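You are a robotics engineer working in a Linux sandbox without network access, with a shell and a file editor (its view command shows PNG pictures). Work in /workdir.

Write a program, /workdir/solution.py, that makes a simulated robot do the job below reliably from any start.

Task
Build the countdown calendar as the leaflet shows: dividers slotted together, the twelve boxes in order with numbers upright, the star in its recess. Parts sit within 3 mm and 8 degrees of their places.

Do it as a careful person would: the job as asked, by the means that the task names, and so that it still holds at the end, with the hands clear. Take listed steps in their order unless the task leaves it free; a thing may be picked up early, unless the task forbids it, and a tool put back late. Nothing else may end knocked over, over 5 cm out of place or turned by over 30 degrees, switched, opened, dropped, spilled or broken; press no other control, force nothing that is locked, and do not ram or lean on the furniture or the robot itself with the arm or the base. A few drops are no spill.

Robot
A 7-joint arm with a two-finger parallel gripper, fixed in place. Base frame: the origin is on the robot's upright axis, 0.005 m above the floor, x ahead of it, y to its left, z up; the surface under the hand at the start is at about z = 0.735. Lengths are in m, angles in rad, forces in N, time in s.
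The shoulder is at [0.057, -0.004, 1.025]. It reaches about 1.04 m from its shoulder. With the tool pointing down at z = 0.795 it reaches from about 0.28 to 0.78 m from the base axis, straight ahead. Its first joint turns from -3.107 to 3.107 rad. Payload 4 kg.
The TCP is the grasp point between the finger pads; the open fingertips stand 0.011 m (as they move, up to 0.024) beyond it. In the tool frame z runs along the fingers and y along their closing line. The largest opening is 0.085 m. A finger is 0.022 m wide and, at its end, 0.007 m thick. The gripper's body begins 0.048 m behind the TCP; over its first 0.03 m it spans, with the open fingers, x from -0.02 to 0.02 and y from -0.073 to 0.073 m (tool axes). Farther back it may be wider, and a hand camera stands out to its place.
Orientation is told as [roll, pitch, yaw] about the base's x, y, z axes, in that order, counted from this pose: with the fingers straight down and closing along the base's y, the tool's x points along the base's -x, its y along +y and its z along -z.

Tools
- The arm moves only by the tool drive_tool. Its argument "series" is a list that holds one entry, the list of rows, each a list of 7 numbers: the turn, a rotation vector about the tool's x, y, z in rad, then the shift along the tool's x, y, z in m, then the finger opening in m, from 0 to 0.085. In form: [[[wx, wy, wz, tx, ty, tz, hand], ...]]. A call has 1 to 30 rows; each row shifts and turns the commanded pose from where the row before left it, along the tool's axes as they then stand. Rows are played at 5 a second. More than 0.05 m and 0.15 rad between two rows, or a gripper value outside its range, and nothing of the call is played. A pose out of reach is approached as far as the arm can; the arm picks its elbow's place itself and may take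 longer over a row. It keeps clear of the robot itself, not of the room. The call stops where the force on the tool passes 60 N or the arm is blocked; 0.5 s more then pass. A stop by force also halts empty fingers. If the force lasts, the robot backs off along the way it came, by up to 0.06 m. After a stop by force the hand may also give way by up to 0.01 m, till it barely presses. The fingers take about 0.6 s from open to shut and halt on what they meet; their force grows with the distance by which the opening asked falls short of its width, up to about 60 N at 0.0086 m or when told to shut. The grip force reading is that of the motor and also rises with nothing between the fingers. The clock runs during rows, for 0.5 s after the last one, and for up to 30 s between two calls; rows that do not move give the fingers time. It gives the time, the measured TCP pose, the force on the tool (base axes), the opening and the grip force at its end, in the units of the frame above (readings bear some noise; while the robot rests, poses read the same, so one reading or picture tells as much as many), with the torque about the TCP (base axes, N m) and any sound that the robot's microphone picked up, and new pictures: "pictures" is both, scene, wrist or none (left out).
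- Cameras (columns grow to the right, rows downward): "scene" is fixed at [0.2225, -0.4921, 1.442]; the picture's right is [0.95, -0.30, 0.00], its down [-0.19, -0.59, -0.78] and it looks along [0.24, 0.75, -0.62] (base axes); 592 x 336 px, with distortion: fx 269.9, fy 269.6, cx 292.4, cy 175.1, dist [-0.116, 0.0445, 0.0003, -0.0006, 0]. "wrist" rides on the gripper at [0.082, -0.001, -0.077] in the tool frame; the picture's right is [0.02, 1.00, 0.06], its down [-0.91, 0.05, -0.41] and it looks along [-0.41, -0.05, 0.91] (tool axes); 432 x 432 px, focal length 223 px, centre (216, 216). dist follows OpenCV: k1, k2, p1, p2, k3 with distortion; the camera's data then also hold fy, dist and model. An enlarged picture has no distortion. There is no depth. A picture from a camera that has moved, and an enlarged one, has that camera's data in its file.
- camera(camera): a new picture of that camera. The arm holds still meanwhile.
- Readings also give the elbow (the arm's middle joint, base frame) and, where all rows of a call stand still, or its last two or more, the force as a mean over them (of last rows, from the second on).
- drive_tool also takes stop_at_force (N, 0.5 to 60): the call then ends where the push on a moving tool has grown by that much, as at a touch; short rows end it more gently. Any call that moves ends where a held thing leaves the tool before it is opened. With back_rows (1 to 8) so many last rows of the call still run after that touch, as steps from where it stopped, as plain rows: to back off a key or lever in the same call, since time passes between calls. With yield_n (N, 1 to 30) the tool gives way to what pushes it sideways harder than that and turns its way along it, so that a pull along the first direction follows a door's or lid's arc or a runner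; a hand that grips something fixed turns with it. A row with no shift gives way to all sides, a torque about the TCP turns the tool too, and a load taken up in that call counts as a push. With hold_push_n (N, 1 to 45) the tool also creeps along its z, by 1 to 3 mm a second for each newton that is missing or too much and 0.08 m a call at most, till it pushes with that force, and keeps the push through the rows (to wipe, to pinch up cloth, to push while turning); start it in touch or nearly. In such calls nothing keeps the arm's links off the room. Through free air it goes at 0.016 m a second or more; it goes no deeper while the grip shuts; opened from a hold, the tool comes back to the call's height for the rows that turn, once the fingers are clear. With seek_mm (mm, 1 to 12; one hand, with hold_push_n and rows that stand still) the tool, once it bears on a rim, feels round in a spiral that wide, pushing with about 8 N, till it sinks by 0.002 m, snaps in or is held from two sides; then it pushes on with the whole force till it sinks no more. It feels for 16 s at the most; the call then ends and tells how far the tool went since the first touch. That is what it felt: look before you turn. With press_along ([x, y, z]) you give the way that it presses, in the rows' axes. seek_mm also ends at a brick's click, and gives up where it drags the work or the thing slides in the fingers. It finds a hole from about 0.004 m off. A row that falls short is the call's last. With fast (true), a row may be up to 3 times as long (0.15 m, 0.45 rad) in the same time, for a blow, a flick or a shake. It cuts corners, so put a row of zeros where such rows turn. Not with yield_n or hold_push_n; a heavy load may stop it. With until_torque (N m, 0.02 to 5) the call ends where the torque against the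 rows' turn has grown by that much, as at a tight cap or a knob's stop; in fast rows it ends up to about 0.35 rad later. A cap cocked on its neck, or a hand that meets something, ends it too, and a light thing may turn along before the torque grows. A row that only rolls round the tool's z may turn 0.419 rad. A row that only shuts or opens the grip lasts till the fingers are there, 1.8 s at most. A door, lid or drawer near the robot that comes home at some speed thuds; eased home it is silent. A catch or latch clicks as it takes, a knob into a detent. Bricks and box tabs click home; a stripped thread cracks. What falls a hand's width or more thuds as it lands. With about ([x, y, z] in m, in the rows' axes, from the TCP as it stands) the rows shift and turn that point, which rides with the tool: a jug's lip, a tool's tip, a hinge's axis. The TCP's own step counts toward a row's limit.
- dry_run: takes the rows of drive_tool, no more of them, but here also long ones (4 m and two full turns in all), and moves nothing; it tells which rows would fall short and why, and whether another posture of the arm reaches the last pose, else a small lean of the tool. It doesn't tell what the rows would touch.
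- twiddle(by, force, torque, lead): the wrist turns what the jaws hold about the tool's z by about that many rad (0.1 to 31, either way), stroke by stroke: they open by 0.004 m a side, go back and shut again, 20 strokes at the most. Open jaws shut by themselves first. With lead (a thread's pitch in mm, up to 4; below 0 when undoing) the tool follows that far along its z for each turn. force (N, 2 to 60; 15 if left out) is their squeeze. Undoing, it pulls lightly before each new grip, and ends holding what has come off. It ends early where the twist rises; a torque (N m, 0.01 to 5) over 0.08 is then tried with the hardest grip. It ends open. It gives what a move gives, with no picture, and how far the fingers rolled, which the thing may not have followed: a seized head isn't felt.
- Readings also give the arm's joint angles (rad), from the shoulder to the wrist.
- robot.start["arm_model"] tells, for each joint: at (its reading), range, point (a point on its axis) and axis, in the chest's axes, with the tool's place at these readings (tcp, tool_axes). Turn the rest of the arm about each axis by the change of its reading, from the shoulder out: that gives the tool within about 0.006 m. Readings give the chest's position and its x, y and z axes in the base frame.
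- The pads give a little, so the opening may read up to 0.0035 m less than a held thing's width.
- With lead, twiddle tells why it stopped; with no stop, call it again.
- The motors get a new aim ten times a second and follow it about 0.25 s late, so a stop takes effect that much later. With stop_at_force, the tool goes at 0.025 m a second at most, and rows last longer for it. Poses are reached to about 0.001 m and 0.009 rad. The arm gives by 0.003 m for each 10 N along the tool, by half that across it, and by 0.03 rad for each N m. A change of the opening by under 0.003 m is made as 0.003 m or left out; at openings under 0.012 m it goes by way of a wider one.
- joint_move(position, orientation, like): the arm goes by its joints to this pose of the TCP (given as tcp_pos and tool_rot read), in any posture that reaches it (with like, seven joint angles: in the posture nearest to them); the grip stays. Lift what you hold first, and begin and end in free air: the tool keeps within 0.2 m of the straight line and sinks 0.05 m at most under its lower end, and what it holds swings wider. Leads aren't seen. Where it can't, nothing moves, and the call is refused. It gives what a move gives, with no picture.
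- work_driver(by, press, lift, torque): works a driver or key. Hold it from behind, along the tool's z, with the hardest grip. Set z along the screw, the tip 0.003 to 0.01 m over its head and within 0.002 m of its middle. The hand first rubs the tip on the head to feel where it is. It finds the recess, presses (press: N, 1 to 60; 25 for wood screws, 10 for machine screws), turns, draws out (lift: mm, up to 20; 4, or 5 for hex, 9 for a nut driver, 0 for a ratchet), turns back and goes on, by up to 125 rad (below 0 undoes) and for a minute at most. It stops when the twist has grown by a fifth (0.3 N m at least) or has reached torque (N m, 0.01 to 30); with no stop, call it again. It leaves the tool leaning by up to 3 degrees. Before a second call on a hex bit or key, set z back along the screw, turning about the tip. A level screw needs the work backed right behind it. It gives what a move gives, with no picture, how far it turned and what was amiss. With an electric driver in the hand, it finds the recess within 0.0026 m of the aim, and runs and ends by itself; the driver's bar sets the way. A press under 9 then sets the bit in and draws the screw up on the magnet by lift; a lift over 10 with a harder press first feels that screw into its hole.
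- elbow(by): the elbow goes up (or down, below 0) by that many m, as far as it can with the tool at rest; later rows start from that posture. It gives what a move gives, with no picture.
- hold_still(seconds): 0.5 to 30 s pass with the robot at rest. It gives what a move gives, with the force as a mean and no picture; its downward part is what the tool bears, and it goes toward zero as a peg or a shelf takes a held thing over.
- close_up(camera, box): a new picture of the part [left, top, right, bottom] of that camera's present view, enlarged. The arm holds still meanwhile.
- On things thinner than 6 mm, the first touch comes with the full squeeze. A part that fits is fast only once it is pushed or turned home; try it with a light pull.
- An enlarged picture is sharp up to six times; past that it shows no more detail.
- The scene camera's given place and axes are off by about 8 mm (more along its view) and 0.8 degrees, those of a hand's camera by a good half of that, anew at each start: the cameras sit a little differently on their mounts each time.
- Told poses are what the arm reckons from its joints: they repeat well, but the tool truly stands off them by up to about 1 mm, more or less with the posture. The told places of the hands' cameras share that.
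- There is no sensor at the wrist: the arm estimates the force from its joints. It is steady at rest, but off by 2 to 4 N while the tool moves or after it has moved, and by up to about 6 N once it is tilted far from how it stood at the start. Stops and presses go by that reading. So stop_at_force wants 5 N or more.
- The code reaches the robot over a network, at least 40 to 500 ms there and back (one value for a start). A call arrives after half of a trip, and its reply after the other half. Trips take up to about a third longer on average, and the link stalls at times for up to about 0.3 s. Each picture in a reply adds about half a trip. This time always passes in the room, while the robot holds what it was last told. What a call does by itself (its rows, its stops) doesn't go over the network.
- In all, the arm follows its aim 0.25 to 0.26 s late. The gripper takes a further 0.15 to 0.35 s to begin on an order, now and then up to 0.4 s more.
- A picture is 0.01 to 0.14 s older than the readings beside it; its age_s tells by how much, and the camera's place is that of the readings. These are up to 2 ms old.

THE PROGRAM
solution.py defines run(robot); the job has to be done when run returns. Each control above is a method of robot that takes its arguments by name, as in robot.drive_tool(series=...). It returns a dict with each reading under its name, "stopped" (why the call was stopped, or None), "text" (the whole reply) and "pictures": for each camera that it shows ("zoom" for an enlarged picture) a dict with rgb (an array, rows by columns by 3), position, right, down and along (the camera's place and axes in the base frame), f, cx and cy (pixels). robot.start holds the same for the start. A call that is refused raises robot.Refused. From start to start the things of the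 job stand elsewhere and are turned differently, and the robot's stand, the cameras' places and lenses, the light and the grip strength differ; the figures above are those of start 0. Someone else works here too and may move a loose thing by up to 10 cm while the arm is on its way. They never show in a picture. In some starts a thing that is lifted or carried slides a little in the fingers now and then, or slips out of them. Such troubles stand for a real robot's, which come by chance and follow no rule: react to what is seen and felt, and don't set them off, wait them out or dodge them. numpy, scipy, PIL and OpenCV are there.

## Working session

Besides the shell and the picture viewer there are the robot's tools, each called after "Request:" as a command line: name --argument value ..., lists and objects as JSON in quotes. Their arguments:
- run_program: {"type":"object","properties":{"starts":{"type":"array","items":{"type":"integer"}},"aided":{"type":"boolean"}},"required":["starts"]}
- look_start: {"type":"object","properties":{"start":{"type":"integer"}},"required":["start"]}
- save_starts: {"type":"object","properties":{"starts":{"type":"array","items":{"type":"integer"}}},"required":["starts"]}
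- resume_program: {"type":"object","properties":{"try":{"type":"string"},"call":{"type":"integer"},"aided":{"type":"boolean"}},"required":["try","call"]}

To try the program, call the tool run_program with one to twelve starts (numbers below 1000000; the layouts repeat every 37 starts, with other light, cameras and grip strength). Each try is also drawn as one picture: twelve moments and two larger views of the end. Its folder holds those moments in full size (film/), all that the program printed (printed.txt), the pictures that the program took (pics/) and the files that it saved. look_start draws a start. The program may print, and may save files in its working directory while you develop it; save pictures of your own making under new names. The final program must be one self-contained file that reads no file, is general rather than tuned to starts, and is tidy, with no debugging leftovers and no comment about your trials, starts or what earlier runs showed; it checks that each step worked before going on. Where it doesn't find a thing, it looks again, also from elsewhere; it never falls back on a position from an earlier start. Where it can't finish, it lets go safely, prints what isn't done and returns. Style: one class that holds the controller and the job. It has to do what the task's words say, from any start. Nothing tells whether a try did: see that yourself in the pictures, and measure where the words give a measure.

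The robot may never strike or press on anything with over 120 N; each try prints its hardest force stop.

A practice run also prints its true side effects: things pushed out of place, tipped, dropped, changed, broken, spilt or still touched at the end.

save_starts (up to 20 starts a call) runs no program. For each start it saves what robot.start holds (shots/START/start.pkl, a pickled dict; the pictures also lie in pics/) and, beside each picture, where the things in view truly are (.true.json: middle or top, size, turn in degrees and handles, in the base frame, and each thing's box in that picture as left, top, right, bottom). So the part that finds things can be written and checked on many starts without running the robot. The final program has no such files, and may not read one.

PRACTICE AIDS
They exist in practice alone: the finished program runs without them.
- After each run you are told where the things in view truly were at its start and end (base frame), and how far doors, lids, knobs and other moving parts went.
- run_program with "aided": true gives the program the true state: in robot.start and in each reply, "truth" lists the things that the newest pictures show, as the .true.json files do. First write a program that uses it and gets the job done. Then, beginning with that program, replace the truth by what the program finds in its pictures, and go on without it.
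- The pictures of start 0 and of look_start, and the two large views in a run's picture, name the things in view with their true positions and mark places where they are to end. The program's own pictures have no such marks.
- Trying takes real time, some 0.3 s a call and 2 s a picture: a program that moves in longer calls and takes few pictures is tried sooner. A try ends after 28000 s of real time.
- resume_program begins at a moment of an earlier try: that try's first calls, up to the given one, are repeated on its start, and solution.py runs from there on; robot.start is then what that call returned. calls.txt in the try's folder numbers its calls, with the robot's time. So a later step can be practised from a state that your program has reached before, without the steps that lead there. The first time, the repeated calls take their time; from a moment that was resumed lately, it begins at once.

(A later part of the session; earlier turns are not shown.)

```bash
cd /workdir && wc -l src/*.py && cat dev/build.sh && ls dev
```

```text
  125 src/a_head.py
  171 src/b_geometry.py
  159 src/c_vision.py
  235 src/d_parts.py
  227 src/e_control.py
  239 src/f_find.py
  400 src/g_job.py
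 1556 total
#!/bin/bash
# build.sh            -> final (no DEV lines);  build.sh dev [extra.py] -> with hook
cd /workdir
if [ "$1" = dev ]; then cat src/*.py dev/hook.py $2 > solution.py; else cat src/*.py | grep -v '#DEV' > solution.py; fi
cat src/*.py dev/hook.py > dev/sol.py
python3 -c "import ast;ast.parse(open('solution.py').read())" && wc -l solution.py
base.py
build.sh
cal0.pkl
drops.py
ed.py
fit.py
geo1.py
geo2.py
geo3.py
hook.py
lg.sh
load.py
mkres.py
mktpl.py
mont.py
plot.py
rec.py
seek.py
sheet.py
show.py
show2.py
sol.py
stats.py
stats2.py
t_guess.py
t_seek.py
t_survey.py
tpl.pkl
x_drop.py
x_grip.py
x_skip.py
x_survey.py
```

```bash
cd /workdir && cat src/a_head.py src/b_geometry.py
```

```text
"""Builds the countdown calendar: long dividers, short dividers, boxes 1 to 12, star.

Poses are 4 x 4 matrices in the base frame. Every part's own frame lies in the middle of
its top face, with z up. Sizes are those of a kit of scale 1; the scale is measured.
"""
from collections import namedtuple
from contextlib import suppress
from functools import cache
from itertools import product
from types import SimpleNamespace

import cv2
import numpy as np
from numpy.lib.stride_tricks import sliding_window_view
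from scipy.ndimage import gaussian_filter1d, median_filter, minimum_filter
from scipy.optimize import least_squares
from scipy.spatial.transform import Rotation

MM = 0.001
UP = np.array([0.0, 0.0, 1.0])

# The robot.
DOWN = np.diag([-1.0, 1.0, -1.0, 1.0])
SHOULDER = np.array([0.06, 0.0, 1.025])
WRIST = 0.3095
EASY_REACH = 0.72
FULL_REACH = 0.726
OPEN = 0.085
TABLE_GUESS = 0.74
# The outermost points of the camera, the knuckles and the wrist, in the tool's axes.
HAND = np.array([*product([0.1], [-0.045, 0.045], [-0.075]),
                 *product([-0.02, 0.02], [-0.07, 0.07], [-0.05]),
                 *product([-0.047, 0.047], [-0.047, 0.047], [-0.12])])

# The kit. The tray's x runs along its rows and its y towards the gable.
PITCH = 44 * MM
TRAY_INNER = (86.7 * MM, 64.7 * MM)
TRAY_OUTER = (95.7 * MM, 73.7 * MM)
TRAY_APEX = 139.8 * MM
TRAY_HEIGHT = 34 * MM
RECESS_Y = 100.7 * MM
RECESS_RADII = (23.6 * MM, 13.5 * MM)
RECESS_DEPTH = 5 * MM
STAR_RADII = (22 * MM, 12.5 * MM)
STAR_HEIGHT = 18 * MM
BOX_HALF = 19.78 * MM
BOX_ROUNDING = 0.982
BOX_HEIGHT = 42 * MM
KNOB_RADIUS = 10.95 * MM
KNOB_HEIGHT = 12 * MM
DIVIDER_LENGTH = {"long": 180 * MM, "short": 136 * MM}
DIVIDER_SLOTS = {"long": (-PITCH, 0.0, PITCH), "short": (-PITCH / 2, PITCH / 2)}
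SLOT_MOUTH = 6.3 * MM
DIVIDER_HEIGHT = 30 * MM
DIVIDER_THICKNESS = 3 * MM
MAT_THICKNESS = 6 * MM
HOLDER_HEIGHT = 9.5 * MM

# For each kind of part: its height, how deep it sits in the tray, how many turns of it look
# alike, how wide it is between the fingers, how far they reach down its sides and by how much
# they squeeze it. The boxes are light cartons, which a hard grip would crush.
Kind = namedtuple("Kind", "height sunk symmetry width bite squeeze")
KINDS = {
    "long": Kind(DIVIDER_HEIGHT, DIVIDER_HEIGHT, 2, DIVIDER_THICKNESS, 17 * MM, 3 * MM),
    "short": Kind(DIVIDER_HEIGHT, DIVIDER_HEIGHT, 2, DIVIDER_THICKNESS, 17 * MM, 3 * MM),
    "box": Kind(BOX_HEIGHT, BOX_HEIGHT - KNOB_HEIGHT, 1, 2 * KNOB_RADIUS, 9.7 * MM, 3 * MM),
    "star": Kind(STAR_HEIGHT, RECESS_DEPTH, 5, 39.2 * MM, 10.5 * MM, 4 * MM),
}
# A divider that lies on its face is taken by its long edges.
FLAT = Kind(DIVIDER_THICKNESS, 0.0, 1, DIVIDER_HEIGHT, DIVIDER_THICKNESS, 3 * MM)
# To be stood up again, it is laid on the gable with its top edge so far over the cells.
OVERHANG = 9.5 * MM

# The numbers on the knobs, a character to the millimetre, from bare to full ink.
INK = ".-+o#"
NUMBERS = """
......--++....... ......-----...... ......-----...... ........---......
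......-o##-...... .....+o-.o#+..... .....+o--oo+..... .......-o#o......
.......o##-...... ....-##-.+#o-.... ....-#o-.o#o..... .......-o#o......
.......o#o-...... .....o#-.+##-.... ....-oo-.o#o..... ......--o#o......
.......o##-...... .....--..o#o..... .....--.-oo-..... ......-.o#o......
.......o##-...... ........-oo-..... .......-+o-...... .....-..o#o......
.......o#o-...... ........+o-...... ........-oo+..... .....-..o#o......
.......o##-...... .......++...-.... .........+##-.... ....-...o#o.-....
.......o##-...... ......+-...--.... ....-oo..+##+.... ....----o#o--....
.......o##-...... .....+oooooo-.... ....-#o-.+##-.... ........o#o--....
.......o##-...... .....o######-.... ....-o+..+#+..... ........o#o......
......--++-...... .....+++++++..... .....----+-...... .......-+++-.....
................. ................. ................. .................
.....-------..... .....-------..... .....-------..... .....-------.....
....---------.... ....---------.... ....---------.... ....---------....

.....---......... .......----...... .....-------..... ......-----......
.....+##ooo+..... ......+o-.+o-.... .....+######-.... .....+o+.+o+.....
.....-+o###-..... .....+#+..o#+.... .....+#ooooo-.... ....-##-.+##-....
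.....-..--+...... ....-##+..oo-.... .....+-...-+..... ....+##-.-##-....
.....-........... ....+##-.-+-..... ..........+-..... ....-o#-.+#o-....
.....---+o+...... ....+##+-+oo-.... .........++...... .....-o+-+o-.....
.........o#+..... ....+##-.-##+.... ........+o....... .....+o+-+o+.....
.........o##-.... ....+##-..o#o.... .......-o+....... ....+#o-.-##+....
....-oo-.o##-.... ....+##-..o#o.... ......-oo-....... ....o#o..-o#o....
....-#o-.o#o..... ....-##-.-##+.... ......+#o........ ....+#o-.-##+....
....-o+.-oo-..... .....+#+.-oo-.... ......+#o........ ....-oo-.-oo-....
.....----+-...... ......-----...... .......++........ .....-+---+-.....
................. ................. ................. .................
.....-------..... .....-------..... .....-------..... .....-------.....
....---------.... ....---------.... ....---------.... ....---------....

......-----...... ..-+-.....----... ...--+-...--+-... ..--+-...-----...
.....+o+.+o+..... .-o#o...-o+.-o+.. ...-o#o...+##+... ..-o#o..-o-.+#+..
....+##-.-##-.... ..o#o..-o#-..o#+. ....o#o...+##+... ..-##o..o#+.-##-.
....o##-.-##+.... ..o#o..+##-..+#o- ....o#o...+##+... ...o#o..+#+.-##-.
....o##-.-##o.... ..o#o..+##-..+##- ....o#o...+##+... ..-o#o...-..+#o-.
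....+##-.-##o.... ..o#o..o##-..+##+ ....o#o...+##+... ..-o#o......oo-..
....-o#-.+##o.... ..o#o..o##-..+##+ ....o#o...+##+... ..-o#o.....+o-...
.....-++--##+.... ..o#o..+##-..+##- ....o#o...+##+... ..-##o....-+...-.
....-o+..-##-.... ..o#o..+##-..+##- ....o#o...+##+... ..-o#o...--...-+.
....+#o..+#o..... ..o#o..-o#-..+#o. ....o#o...-##+... ..-##o..+oooooo+.
....-#+..oo-..... ..o#o...+o+..oo-. ...-o#o...+##+... ..-##o..o######+.
.....----+-...... .-+++-...------.. ...-+++-.--++-... ..-+++-.-++++++-.
................. ................. ................. .................
.....-------..... .....-------..... .....-------..... .....-------.....
....---------.... ....---------.... ....---------.... ....---------....
"""


# ---------------------------------------------------------------- geometry

def shift(x, y, z):
    pose = np.eye(4)
    pose[:3, 3] = x, y, z
    return pose


def turn(x, y, z):
    pose = np.eye(4)
    pose[:3, :3] = cv2.Rodrigues(np.array([x, y, z], float))[0]
    return pose


def level(point, yaw):
    return shift(*point) @ turn(0, 0, yaw)


def raised(pose, height):
    return shift(0, 0, height) @ pose


def turned_about(pose, point, rotvec):
    return shift(*point) @ turn(*rotvec) @ shift(*-np.asarray(point)) @ pose


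def inverse(pose):
    return np.linalg.inv(pose)


def place(pose, points):
    return np.asarray(points, float) @ pose[:3, :3].T + pose[:3, 3]


def origin(pose):
    return pose[:3, 3].copy()


def rotvec(pose):
    return Rotation.from_matrix(pose[:3, :3]).as_rotvec()


def norm(vector):
    return np.linalg.norm(vector, axis=-1)


def unit(vector):
    return vector / np.maximum(norm(vector), 1e-12)[..., None]


def wrap(angle, period=2 * np.pi):
    return (angle + period / 2) % period - period / 2


def tilt_of(pose):
    """The level rotation vector that takes the vertical to the pose's z."""
    return unit(np.cross(UP, pose[:3, 2])) * np.arccos(np.clip(pose[2, 2], -1, 1))


def tipped(pose):
    return pose[2, 2] < 0.95


def yaw_of(pose):
    flat = turn(*-tilt_of(pose)) @ pose
    return np.arctan2(flat[1, 0], flat[0, 0])


def wrist_of(tool):
    """The wrist's centre, from the shoulder."""
    return place(tool, [0, 0, -WRIST]) - SHOULDER


def bearing(vector):
    return np.arctan2(vector[1], vector[0])


def twist_of(tool):
    """About how far the last joint stands from the middle of its range."""
    return wrap(yaw_of(tool @ DOWN) - bearing(wrist_of(tool)) + np.pi)


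def leaned(tool, pivot, reach=EASY_REACH):
    """The tool pose, leaned about the pivot no more than the arm's reach demands."""
    axis = unit(np.cross(wrist_of(tool), UP))
    for angle in np.arange(0, 0.9, 0.01):
        pose = turned_about(tool, pivot, axis * angle)
        if norm(wrist_of(pose)) <= reach:
            break
    return pose


def sideways(yaw, point, twist=0.0):
    """Of this yaw of the hand and its opposite, the one nearer to that twist at a point."""
    middle = bearing(point - SHOULDER) - np.pi + twist
    return middle + wrap(yaw - middle, np.pi)


def fingertip(gap):
    """How far the fingertips stand beyond the TCP; they swing on links of 57 mm."""
    return np.sqrt(0.057 ** 2 - (gap / 2 - 0.006) ** 2) - 0.033


# ---------------------------------------------------------------- shapes
# A shape is a list of flat outlines, each running anticlockwise round its face.

def rectangle(half_x, half_y, z=0.0):
    return np.array([[-half_x, -half_y, z], [half_x, -half_y, z],
                     [half_x, half_y, z], [-half_x, half_y, z]])


def ring(radii, corners):
    angle = np.pi / 2 + np.arange(corners) * 2 * np.pi / corners
    radius = np.resize(radii, corners)
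    return np.stack([radius * np.cos(angle), radius * np.sin(angle), 0 * angle], 1)


def prism(top, height):
    foot = top - UP * height
    sides = [np.array([top[i], top[i - 1], foot[i - 1], foot[i]]) for i in range(len(top))]
    return [top, foot[::-1], *sides]


def tray_outlines():
    """The rim's outline, then its two holes."""
    house = np.insert(rectangle(*TRAY_OUTER), 3, [0, TRAY_APEX, 0], axis=0)
    return [house, rectangle(*TRAY_INNER)[::-1], ring(RECESS_RADII, 10)[::-1] + [0, RECESS_Y, 0]]


def outlines(kind):
    if kind == "tray":
        return tray_outlines()
    if kind == "star":
        return prism(ring(STAR_RADII, 10), STAR_HEIGHT)[:2]
    if kind == "box":
        lid = rectangle(BOX_HALF, BOX_HALF, -KNOB_HEIGHT)
        return [ring(KNOB_RADIUS, 36), *prism(lid, BOX_HEIGHT - KNOB_HEIGHT)]
    half = DIVIDER_LENGTH[kind] / 2
    mouths = [slot + side * SLOT_MOUTH / 2
              for slot in DIVIDER_SLOTS[kind] for side in (-1, 1) if kind == "long"]
    tops = [rectangle((b - a) / 2, DIVIDER_THICKNESS / 2) + [(a + b) / 2, 0, 0]
            for a, b in np.reshape([-half, *mouths, half], (-1, 2))]
    return tops + prism(rectangle(half, DIVIDER_THICKNESS / 2), DIVIDER_HEIGHT)[1:]


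def edge_model(kind, scale):
    """Points along a shape's edges, each with its edge's direction and a point on its face."""
    spacing = {"tray": 4 * MM, "star": 2 * MM}.get(kind, 3 * MM)
    rows = []
    for face, corners in enumerate(outlines(kind)):
        following = np.roll(corners, -1, axis=0)
        normal = unit(np.cross(corners, following).sum(0))
        if kind == "tray":
            face, normal = 0, UP
        for a, b in zip(corners, following):
            count = max(1, int(norm(b - a) / spacing) - 1)
            inward = np.cross(normal, unit(b - a))
            inward *= min(3.5 * MM, (corners.mean(0) - a) @ inward)
            if kind == "box" and a[2] != b[2]:
                a, b = np.array([a, b]) * [BOX_ROUNDING, BOX_ROUNDING, 1]
            for share in np.arange(1, count + 1) / (count + 1):
                point = (a + (b - a) * share) * scale
                rows.append([*point, *point + inward, *unit(b - a), *normal, face])
    points, inside, along, normals, faces = np.split(np.array(rows), [3, 6, 9, 12], axis=1)
    return SimpleNamespace(points=points, inside=inside, along=along, normals=normals,
                           faces=faces[:, 0].astype(int))


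def subset(model, keep):
    return SimpleNamespace(**{name: values[keep] for name, values in vars(model).items()})
```

```bash
cd /workdir && cat src/e_control.py src/f_find.py
```

```text
class CalendarBuilder:
    """The controller and the job."""

    def __init__(self, robot):
        self.robot = robot
        self.read(robot.start)
        self.aim = self.tool
        self.gap = OPEN
        self.mount = inverse(self.tool) @ self.told_camera(robot.start["pictures"]["wrist"])
        self.mount_error = np.eye(4)
        self.scale = 0.96
        self.tray = None
        self.mat = None
        self.models = {}
        self.steps = self.leaflet()
        self.loose = []
        self.placed = {}
        self.held = None
        self.slip = None
        self.tried = np.zeros((0, 4, 4))
        self.random = np.random.default_rng(0)

    # ------------------------------------------------------------ moving

    def read(self, reply):
        self.reading = reply
        rotation = Rotation.from_euler("xyz", reply["tool_rot"]).as_rotvec()
        self.tool = shift(*reply["tcp_pos"]) @ turn(*rotation) @ DOWN

    def play(self, poses, **options):
        """Drives through the poses, one to a row. False if the arm didn't get there."""
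        for first in range(0, len(poses), 30):
            rows = []
            for pose in poses[first:first + 30]:
                step = inverse(self.aim) @ pose
                row = np.round([*rotvec(step), *origin(step), self.gap], 4)
                self.aim = self.aim @ shift(*row[3:6]) @ turn(*row[:3])
                rows.append(row.tolist())
            self.read(self.robot.drive_tool(series=[rows], **options))
            miss = inverse(self.aim) @ self.tool
            short = norm(origin(miss)) > 5 * MM or norm(rotvec(miss)) > 0.04
            short = short or bool(self.reading["stopped"])
            if short:
                self.aim = self.tool
            if self.held and self.reading["finger_gap"] < self.held.least_gap:
                self.held, self.slip = None, origin(self.tool @ self.held.pose)
                raise RuntimeError("it slipped out of the fingers")
            if short:
                return False
        return True

    def line(self, start, goal, step=0.045):
        """Poses from start to goal; the hand turns the way that its last joint allows."""
        a, b = start @ DOWN, goal @ DOWN
        joint = twist_of(start)
        if start is self.aim:
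            joint = self.reading["joint angles"][6]
        swing = wrap(bearing(wrist_of(goal)) - bearing(wrist_of(start)))
        wanted = twist_of(goal) - joint + swing
        spin = wanted + wrap(yaw_of(b) - yaw_of(a) - wanted)
        if self.held:
            first, last = (tilt_of(turn(0, 0, -yaw_of(end)) @ end) for end in (a, b))
        else:
            first, last = tilt_of(a), tilt_of(b)
        way = origin(b) - origin(a)
        count = int(max(norm(way) / step, (abs(spin) + norm(last - first)) / 0.145)) + 1
        poses = []
        for share in np.arange(1, count + 1) / count:
            lean, yaw = turn(*first + (last - first) * share), turn(0, 0, yaw_of(a) + spin * share)
            attitude = yaw @ lean if self.held else lean @ yaw
            poses.append(shift(*origin(a) + way * share) @ attitude @ DOWN)
        return poses

    def move(self, *goals, step=0.045):
        """Moves through free air by way of the goals and comes to rest."""
        poses = [self.aim]
        for goal in goals:
            poses += self.line(poses[-1], goal, step)
        if not self.play(poses[1:] + poses[-1:]):
            return False
        miss = inverse(self.aim) @ self.tool
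        self.aim = self.aim @ shift(*origin(miss) * 0.4) @ turn(*rotvec(miss) * 0.1)
        return True

    def ease(self, goal, force=8, step=4 * MM):
        """Moves slowly towards the goal. False if something was in the way."""
        return self.play(self.line(self.aim, goal, step) + [goal], stop_at_force=force)

    def travel(self, goal, *then):
        """Goes to the goal over everything that stands on the table, and on from there."""
        safe = TABLE_GUESS + 0.2 if self.tray is None else self.tray[2, 3] + 0.078
        for _ in range(3):
            over = [raised(pose, safe - pose[2, 3])
                    for pose in (self.aim, goal) if pose[2, 3] < safe - 7 * MM]
            if self.move(*[leaned(pose, origin(pose), FULL_REACH) for pose in over], goal, *then):
                return
            log("SHORT", p6(inverse(self.tray) @ goal @ DOWN), p6(inverse(self.tray) @ self.tool @ DOWN), self.reading["joint angles"])  #DEV
        raise RuntimeError("the arm doesn't get to where it should")

    def grip(self, gap):
        """Opens or shuts the fingers and gives the opening that they reach."""
        self.gap = float(np.clip(gap, 0, OPEN))
        self.play([self.aim] * 2)
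        return self.reading["finger_gap"]

    # ------------------------------------------------------------ looking

    @staticmethod
    def told_camera(picture):
        camera = shift(*picture["position"])
        axes = np.stack([picture["right"], picture["down"], picture["along"]], 1)
        camera[:3, :3] = Rotation.from_matrix(axes).as_matrix()
        return camera

    def view_of(self, picture, on_hand=True):
        told = self.told_camera(picture)
        view = SimpleNamespace(
            rgb=np.asarray(picture["rgb"], np.float32), f=picture["f"], told=told, camera=told,
            centre=np.array([picture["cx"], picture["cy"]]), tool=told @ inverse(self.mount),
            fingers=np.zeros(picture["rgb"].shape[:2], np.uint8))
        if on_hand:
            view.camera = told @ self.mount_error
            pad = self.reading["finger_gap"] / 2
            tip = fingertip(2 * pad)
            blocks = [(0.0115, pad - 0.0004, pad + 0.0075, tip + 0.0007, tip - 0.04),
                      (0.009, pad, pad + 0.015, tip - 0.003, tip - 0.04),
                      (0.016, pad - 0.001, pad + 0.034, tip - 0.035, tip - 0.055),
                      (0.021, 0.0, 0.075, -0.046, -0.06)]
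            for half, inner, outer, low, high in blocks:
                for side in (-1, 1):
                    corners = [[x, side * y, z] for x in (-half, half)
                               for y in (inner, outer) for z in (low, high)]
                    hide(view, place(view.tool, corners))
        return view

    def picture(self, points=None, margin=0.0):
        """A view from the hand's camera: all of it, or enlarged round the points."""
        lens = self.robot.start["pictures"]["wrist"]
        size = np.array(lens["rgb"].shape[1::-1])
        if points is not None:
            seen = place(inverse(self.tool @ self.mount @ self.mount_error), np.atleast_2d(points))
            zoom = lens["f"] / np.maximum(seen[:, 2:], 0.02)
            centre = [lens["cx"], lens["cy"]]
            low = np.clip(((seen[:, :2] - margin) * zoom + centre).min(0), 0, size)
            high = np.clip(((seen[:, :2] + margin) * zoom + centre).max(0), 0, size)
            side = int(max(*(high - low), size.min() / 6))
            if side < 0.95 * size.min():
                left, top = np.clip((low + high - side) / 2, 0, size - side).astype(int).tolist()
                reply = self.robot.close_up(camera="wrist", box=[left, top, left + side, top + side])
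                return self.view_of(reply["pictures"]["zoom"])
        return self.view_of(self.robot.camera(camera="wrist")["pictures"]["wrist"])

    def viewpoint(self, point, distance, twist, tilt=0.0):
        """A tool pose that has the point that far under the camera, tilted across the arm."""
        outward = unit((point - SHOULDER) * [1, 1, 0])
        tool = turn(*outward * tilt) @ turn(0, 0, bearing(outward) - np.pi + twist) @ DOWN
        target = origin(self.mount) + [-0.075, 0, distance]
        return leaned(shift(*point) @ tool @ shift(*-target), point)

    def look_down(self, point, distance, yaw):
        """Takes the camera over a point, with the hand open and turned to that yaw."""
        self.gap = OPEN
        self.travel(self.viewpoint(point, distance, wrap(yaw - bearing(point - SHOULDER) + np.pi)))

    # ------------------------------------------------------------ the tray

    def sight_tray(self, view, guess, yaws):
        likeness, pose = spot_tray(view, origin(guess), 0.25, yaws, self.scale)
        if likeness < 0.3:
            return None
        slack = [0.01, 0.01, 0.02, 0.01, 0.01, 0.1]
        found = fit([view], edge_model("tray", self.scale), pose, slack, 8 * MM)
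        found = fit([view], edge_model("tray", self.scale), found.pose, slack, 4 * MM)
        return found if found.score > 0.55 else None

    def first_views(self):
        """Views in which to seek the tray: those at hand, then a sweep over the table."""
        yield self.view_of(self.robot.start["pictures"]["wrist"])
        height, width = self.robot.start["pictures"]["scene"]["rgb"].shape[:2]
        reply = self.robot.close_up(camera="scene", box=[0, 0, width, height])
        yield self.view_of(reply["pictures"]["zoom"], on_hand=False)
        ahead = bearing(origin(self.tool))
        for angle in ahead + np.array([0, 0.5, 1, 0, -0.5, -1]):
            point = np.array([0.55 * np.cos(angle), 0.55 * np.sin(angle), TABLE_GUESS])
            self.travel(self.viewpoint(point, 0.4, np.pi / 2))
            yield self.picture()

    def find_tray(self):
        yaws = np.radians(np.arange(0, 360, 6))
        for view in self.first_views():
            likeness, guess = spot_tray(view, origin(self.tool), 0.7, yaws[::2], self.scale)
            if likeness > 0.35:
                self.travel(self.viewpoint(origin(guess), 0.36, np.pi / 2))
                found = self.sight_tray(self.picture(origin(guess), 0.18), guess, yaws)
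                if found:
                    return found
        raise RuntimeError("the tray is nowhere to be seen")

    def calibrate(self):
        """Measures the tray's pose, the kit's scale and how the camera truly sits on the hand."""
        sights = [self.find_tray()]
        guess = level(origin(sights[0].pose), yaw_of(sights[0].pose))
        corners = place(guess, tray_outlines()[0])
        for twist, tilt in ((2.1, 0), (1.57, -0.45), (1.2, 0.5), (0, 0), (-1.2, -0.5), (-2.0, 0)):
            self.travel(self.viewpoint(corners.mean(0), 0.24, twist, tilt))
            sights.append(self.sight_tray(self.picture(corners, 0.02), guess, [yaw_of(guess)]))
        found = [sight.edges[0] for sight in sights if sight]
        if len(found) < 5:
            raise RuntimeError("the tray can't be measured")
        model = edge_model("tray", 1.0)

        def errors(x):
            points = place(level(x[:3], x[3]), model.points * x[4])
            error = shift(*x[5:8]) @ turn(*x[8:])
            misses = [edge_errors(edges, points, edges.view.told @ error) for edges in found]
            return np.concatenate([*misses, x[5:] * 100])

        x = [*origin(guess), yaw_of(guess), self.scale, 0, 0, 0, 0, 0, 0]
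        x = least_squares(errors, x, x_scale=MM).x
        x = least_squares(errors, x, loss="soft_l1", f_scale=0.7, x_scale=MM).x
        self.tray, self.scale = level(x[:3], x[3]), x[4]
        self.mount_error = shift(*x[5:8]) @ turn(*x[8:])
        self.mat = x[2] - TRAY_HEIGHT * self.scale
        log("calib", x, [s and round(s.score, 2) for s in sights], np.median(abs(errors(x))))  #DEV
        self.models = {kind: edge_model(kind, self.scale)
                       for kind in ("tray", "long", "short", "box", "star")}

    def check_tray(self):
        """Measures the tray's pose anew from where the hand stands."""
        view = self.picture(place(self.tray, self.models["tray"].points), 0.01)
        hide(view, place(view.tool @ self.held.pose, self.models[self.held.part.kind].points))
        slack = [MM, MM, 0.3 * MM, 0.001, 0.001, 0.01]
        found = fit([view], self.models["tray"], self.tray, slack, 3 * MM)
        log("tray", found.score, len(found.met), p6(inverse(self.tray) @ found.pose))  #DEV
        if found.score > 0.5:
            self.tray = level([*found.pose[:2, 3], self.tray[2, 3]], yaw_of(found.pose))

    # ------------------------------------------------------------ finding the parts

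    def model_at(self, kind, pose):
        """The edges of a part; of one that stands sunk in the tray, only those of its top."""
        model = self.models[kind]
        x, y, z = place(inverse(self.tray), origin(pose)) / self.scale
        sunk = abs(x) < TRAY_INNER[0] and abs(y) < TRAY_INNER[1] and z < KINDS[kind].height - 0.02
        return subset(model, model.normals[:, 2] > 0.9) if sunk and not tipped(pose) else model

    def upended(self, kind, pose):
        """The other pose in which the part's body fills the same room."""
        height = KINDS[kind].height + (kind == "box") * KNOB_HEIGHT
        return pose @ shift(0, 0, -height * self.scale) @ turn(np.pi, 0, 0)

    def measure(self, kind, views, guess):
        """The part that the views show at about that pose, or None."""
        model, number = self.model_at(kind, guess), 0
        points, least = place(guess, model.points), 0.1 if kind in DIVIDER_LENGTH else 0.6
        views = [view for view in views if shown(view, project(view, points)).mean() > least]
        if not views:
            return None
        if kind == "box":
            found = fit(views, model, guess, [0.002, 0.002, 0.004, 0.1, 0.1, 0.1], 4 * MM)
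            likeness, number, pose = read_number(views[0], found.pose, self.scale)
            score = (likeness + 3 * found.score) / 4 * (likeness > (0.75 if tipped(pose) else 0.88))
        elif kind == "star":
            found = fit(views, model, guess, [0.002, 0.002, 0.004, 0.05, 0.05, 0.1], 4 * MM)
            pose, score = found.pose, found.score ** 2
        elif tipped(guess):
            found = fit(views, model, guess, [0.004, 0.002, 0.002, 0.15, 0.03, 0.03], 5 * MM)
            contrast, pose = self.slots_up(kind, views, found.pose)
            score = np.sqrt(found.score * min(1, contrast / 0.4))
        else:
            slack = [0.002, 0.001, 0.002, 0.01, 0.02, 0.02]
            found = fit(views, model, guess, slack, 2 * MM)
            ends = find_ends(views, found.pose, DIVIDER_LENGTH[kind] * self.scale, 12 * MM, 3)
            found = fit(views, model, ends.pose, slack, 2 * MM)
            pose, score = found.pose, np.cbrt(ends.score * found.score ** 2)
        if score < 0.6:
            return None
        top = place(pose, model.inside[(model.normals[:, 2] > 0.9) & (model.faces >= (kind == "box"))])
        return SimpleNamespace(kind=kind, number=number, pose=self.rested(kind, pose), score=score,
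                               colour=np.median(colours_at(views, top), 0), views=views)

    def slots_up(self, kind, views, pose):
        """Which way up a divider in that pose is, by its slots, and how clearly they show."""
        ways = [Sighting(slot_contrast(views, kind, way, self.scale), way)
                for way in (pose, self.upended(kind, pose))]
        return max(ways, key=lambda way: way.score + 0.1 * way.pose[2, 2])

    def rested(self, kind, pose):
        """The pose, set level on the tray, the mat or the table if it seems to stand on one."""
        foot = pose[2, 3] - KINDS[kind].height * self.scale
        for ground in (self.tray[2, 3], self.mat, self.mat - MAT_THICKNESS):
            if abs(foot - ground) < 2 * MM and pose[2, 2] > np.cos(0.03):
                return raised(level(origin(pose), yaw_of(pose)), ground - foot)
        return pose

    def spot_blocks(self, kind, views, planes, half):
        """The boxes or stars whose tops lie in the planes, within half of their middles."""
        spotter = spot_boxes if kind == "box" else spot_star
        parts = [self.measure(kind, [view], one.pose) for view, plane in product(views, planes)
                 for one in spotter(view, plane, half, self.scale) if one.score > 0.75]
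        return best_apart(filter(None, parts), 25 * MM)

    def spot_standing(self, views, planes, half):
        """The dividers whose top edges lie in the planes, within half of their middles."""
        lengths = {kind: length * self.scale for kind, length in DIVIDER_LENGTH.items()}
        sightings = [one for plane in planes
                     for one in spot_dividers(views, plane, half, lengths["short"])]
        parts, slack = [], [0.002, 0.001, 0.001, 0.01, 0.01, 0.02]
        for _, guess in best_apart(sightings, -1)[:30]:
            if any(on_divider(guess, other) for other in parts):
                continue
            line = fit(views, self.model_at("short", guess), guess, slack, 2 * MM).pose
            ends = {kind: find_ends(views, line, lengths[kind], 0.075, 15) for kind in lengths}
            part = best_of(self.measure(kind, views, end.pose)
                           for kind, end in ends.items() if end.score > 0.5)
            if part and not any(on_divider(part.pose, other) for other in parts):
                parts.append(part)
        return parts

    def planes(self, kind, x, y, grounds):
        """The planes of the tops of such parts, if they stand so high over the mat."""
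        top = (KINDS[kind].height - TRAY_HEIGHT) * self.scale
        return [self.tray @ shift(x, y, top + ground) for ground in grounds]

    def stand_over(self, x, y):
        """Takes the camera over a spot, given in the tray's axes."""
        point = place(self.tray, [x, y, 0])
        point[:2] *= max(1.0, 0.4 / norm(point[:2]))
        self.look_down(point, 0.3, yaw_of(self.tray))

    def others(self):
        """All parts but the one that is being worked on."""
        return self.loose + list(self.placed.values())

    def is_new(self, part):
        if part.kind in DIVIDER_LENGTH:
            return not any(on_divider(part.pose, other) for other in self.others())
        return not any(alike(part, other) for other in self.others())

    def survey(self, aside=0.0, back=0.0):
        """Looks over the whole table and adds the parts that aren't listed yet."""
        columns = aside + 0.2 * np.arange(-2, 3)
        stations = [(x, -0.06, (-0.11, 0.09)) for x in columns]
        stations += [(x, 0.16, (0.08,)) for x in columns[::-1]]
        views, parts = [], []
        for x, y, rows in stations:
            self.stand_over(x, y + back)
            for row in np.add(rows, back):
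                views.append(self.picture(place(self.tray, rectangle(0.14, 0.12) + [x, row, 0])))
                for kind in ("box", "star"):
                    planes = self.planes(kind, x, row, (0, 0.03))
                    parts += self.spot_blocks(kind, views[-1:], planes, 0.17)
        parts = best_apart(parts, 25 * MM)
        parts += self.spot_standing(views, self.planes("short", 0, 0, (0, -MAT_THICKNESS)), 0.4)
        for part in best_apart(parts, 0):
            listed, needed = (sum(alike(part, other) for other in group)
                              for group in (self.others(), self.steps))
            if listed < needed and self.is_new(part):
                self.loose.append(part)
                log("loose", part.kind, part.number, part.score, p6(inverse(self.tray) @ part.pose))  #DEV

    def starts(self, kind, view, guess):
        """Poses near the guess from which to measure a part, the likeliest first."""
        if kind in DIVIDER_LENGTH:
            steps = [(0, 0, 0), (0, -2, 0), (0, 2, 0), (0, 0, -6), (0, 0, 6), (0, 0, 12)]
            if tipped(guess):
                steps = [(x, 0, 0) for x in (0, -7, 7, -14, 14)]
            return [guess @ shift(*np.multiply(step, MM)) for step in steps]
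        spotter = spot_boxes if kind == "box" else spot_star
        tops = [one.pose for one in spotter(view, guess, 10 * MM, self.scale)] + [guess]
        tilts = [(0, 0, 0), *ring(0.3, 6), *ring(0.6, 12)]
        return [top @ turn(*tilt) for tilt in tilts for top in tops]

    def look_at(self, wanted, guess, yaw=None):
        """The wanted part, seen from close by, if it is near the guess; else None.

        Dividers, and parts that don't stand upright, are looked at from two sides.
        """
        kind, divider = wanted.kind, wanted.kind in DIVIDER_LENGTH
        points = place(guess, self.models[kind].points)
        if yaw is None or tipped(guess):
            yaw = sideways(bearing(guess[:3, 0] if divider else tilt_of(guess)), origin(guess))
        across = place(turn(0, 0, yaw), [0, 0.065, 0])
        across *= np.copysign(1, across @ guess[:3, 2])
        views, parts = [], []
        for side in (1, -1) if divider or tipped(guess) else (0,):
            self.look_down(origin(guess) + side * across, 0.175 if side else 0.145, yaw)
            views.append(self.picture(points, 15 * MM))
        for start in self.starts(kind, views[0], guess):
            part = self.measure(kind, views, start)
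            if part and alike(part, wanted) and self.is_new(part):
                parts.append(part)
                if part.score > 0.9:
                    break
        part = best_of(parts)
        log("look", kind, part and (part.number, round(float(part.score), 2), p6(inverse(guess) @ part.pose).round(1), p6(inverse(self.tray) @ part.pose).round(1)))  #DEV
        if part and tipped(part.pose) and not tipped(guess):
            return self.look_at(wanted, part.pose)
        return part

    def guesses(self, lost, views, point):
        """Poses in which the views may show the lost part near a point: upright ones first."""
        kind, model = lost.kind, self.models[lost.kind]
        x, y, _ = place(inverse(self.tray), point)
        if kind in DIVIDER_LENGTH:
            grounds = (0, -MAT_THICKNESS, TRAY_HEIGHT * self.scale)
            parts = self.spot_standing(views, self.planes(kind, x, y, grounds), 0.12)
            plain = abs(model.normals[:, 1]) > 0.9
        else:
            parts = self.spot_blocks(kind, views, self.planes(kind, x, y, (0, 0.018, 0.036)), 0.13)
            plain = model.faces >= (kind == "box")
        yield from (part.pose for part in best_apart(parts, 0)
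                    if alike(part, lost) and self.is_new(part) and part.score > 0.68)
        taken = [place(other.pose, self.models[other.kind].points).mean(0)
                 for other in self.others()]
        centres = self.random.uniform([-0.11, -0.11, -MAT_THICKNESS], [0.11, 0.11, 0.07], (30000, 3))
        centres += [*point[:2], self.mat]
        slack = [0.002, 0.002, 0.002, 0.1, 0.05, 0.05]
        for _ in range(3):
            fits = []
            for one in spot_fallen(views, subset(model, plain), lost.colour, centres, taken,
                                   self.random):
                found = fit(views, model, one.pose, slack, 2.5 * MM)
                fits.append(Sighting(one.score * found.score, found.pose))
            score, pose = best_of(fits)
            log("fallen", score, p6(inverse(self.tray) @ pose))  #DEV
            if score < 0.08:
                return
            taken.append(place(pose, model.points[plain]).mean(0))
            ways = sorted([pose, self.upended(kind, pose)], key=lambda way: -way[2, 2])
            yield self.slots_up(kind, views, pose).pose if kind in DIVIDER_LENGTH else ways[0]
            if kind == "box" and ways[1][2, 2] > -0.4:
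                yield ways[1]

    def search(self, lost, point):
        """Looks round a point from three sides for a part that was moved or has fallen."""
        x, y, _ = place(inverse(self.tray), point)
        half = 0.18 if lost.kind in DIVIDER_LENGTH else 0.13
        views = []
        for aside, back in ((0.04, -0.11), (-0.07, 0), (0.04, 0.11)):
            self.stand_over(x + aside, y + back)
            views.append(self.picture(place(self.tray, rectangle(half, 0.12) + [x, y, 0])))
        looks = (self.look_at(lost, guess) for guess in self.guesses(lost, views, point))
        return next(filter(None, looks), None)

    def unlist(self, wanted):
        """Takes the nearest such part off the list of loose ones, or gives None."""
        parts = [part for part in self.loose if alike(part, wanted)]
        part = min(parts, key=lambda one: norm(origin(one.pose) - SHOULDER), default=None)
        self.loose = [other for other in self.loose if other is not part]
        return part

    def looks_for(self, part, yaw):
        """Looks for a part where it was, then ever more widely, and yields what each look finds."""
        point = origin(part.pose)
        if self.slip is not None:
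            middle, self.slip = self.slip, None
            yield self.search(part, middle)
        yield self.look_at(part, part.pose, yaw)
        yield self.search(part, point)
        for aside in ((0.1, 0.1, 0), (0.1, -0.1, 0), (-0.1, -0.1, 0), (-0.1, 0.1, 0)):
            yield self.search(part, point + aside)
        self.survey()
        other = self.unlist(part)
        yield other and self.look_at(other, other.pose)
```

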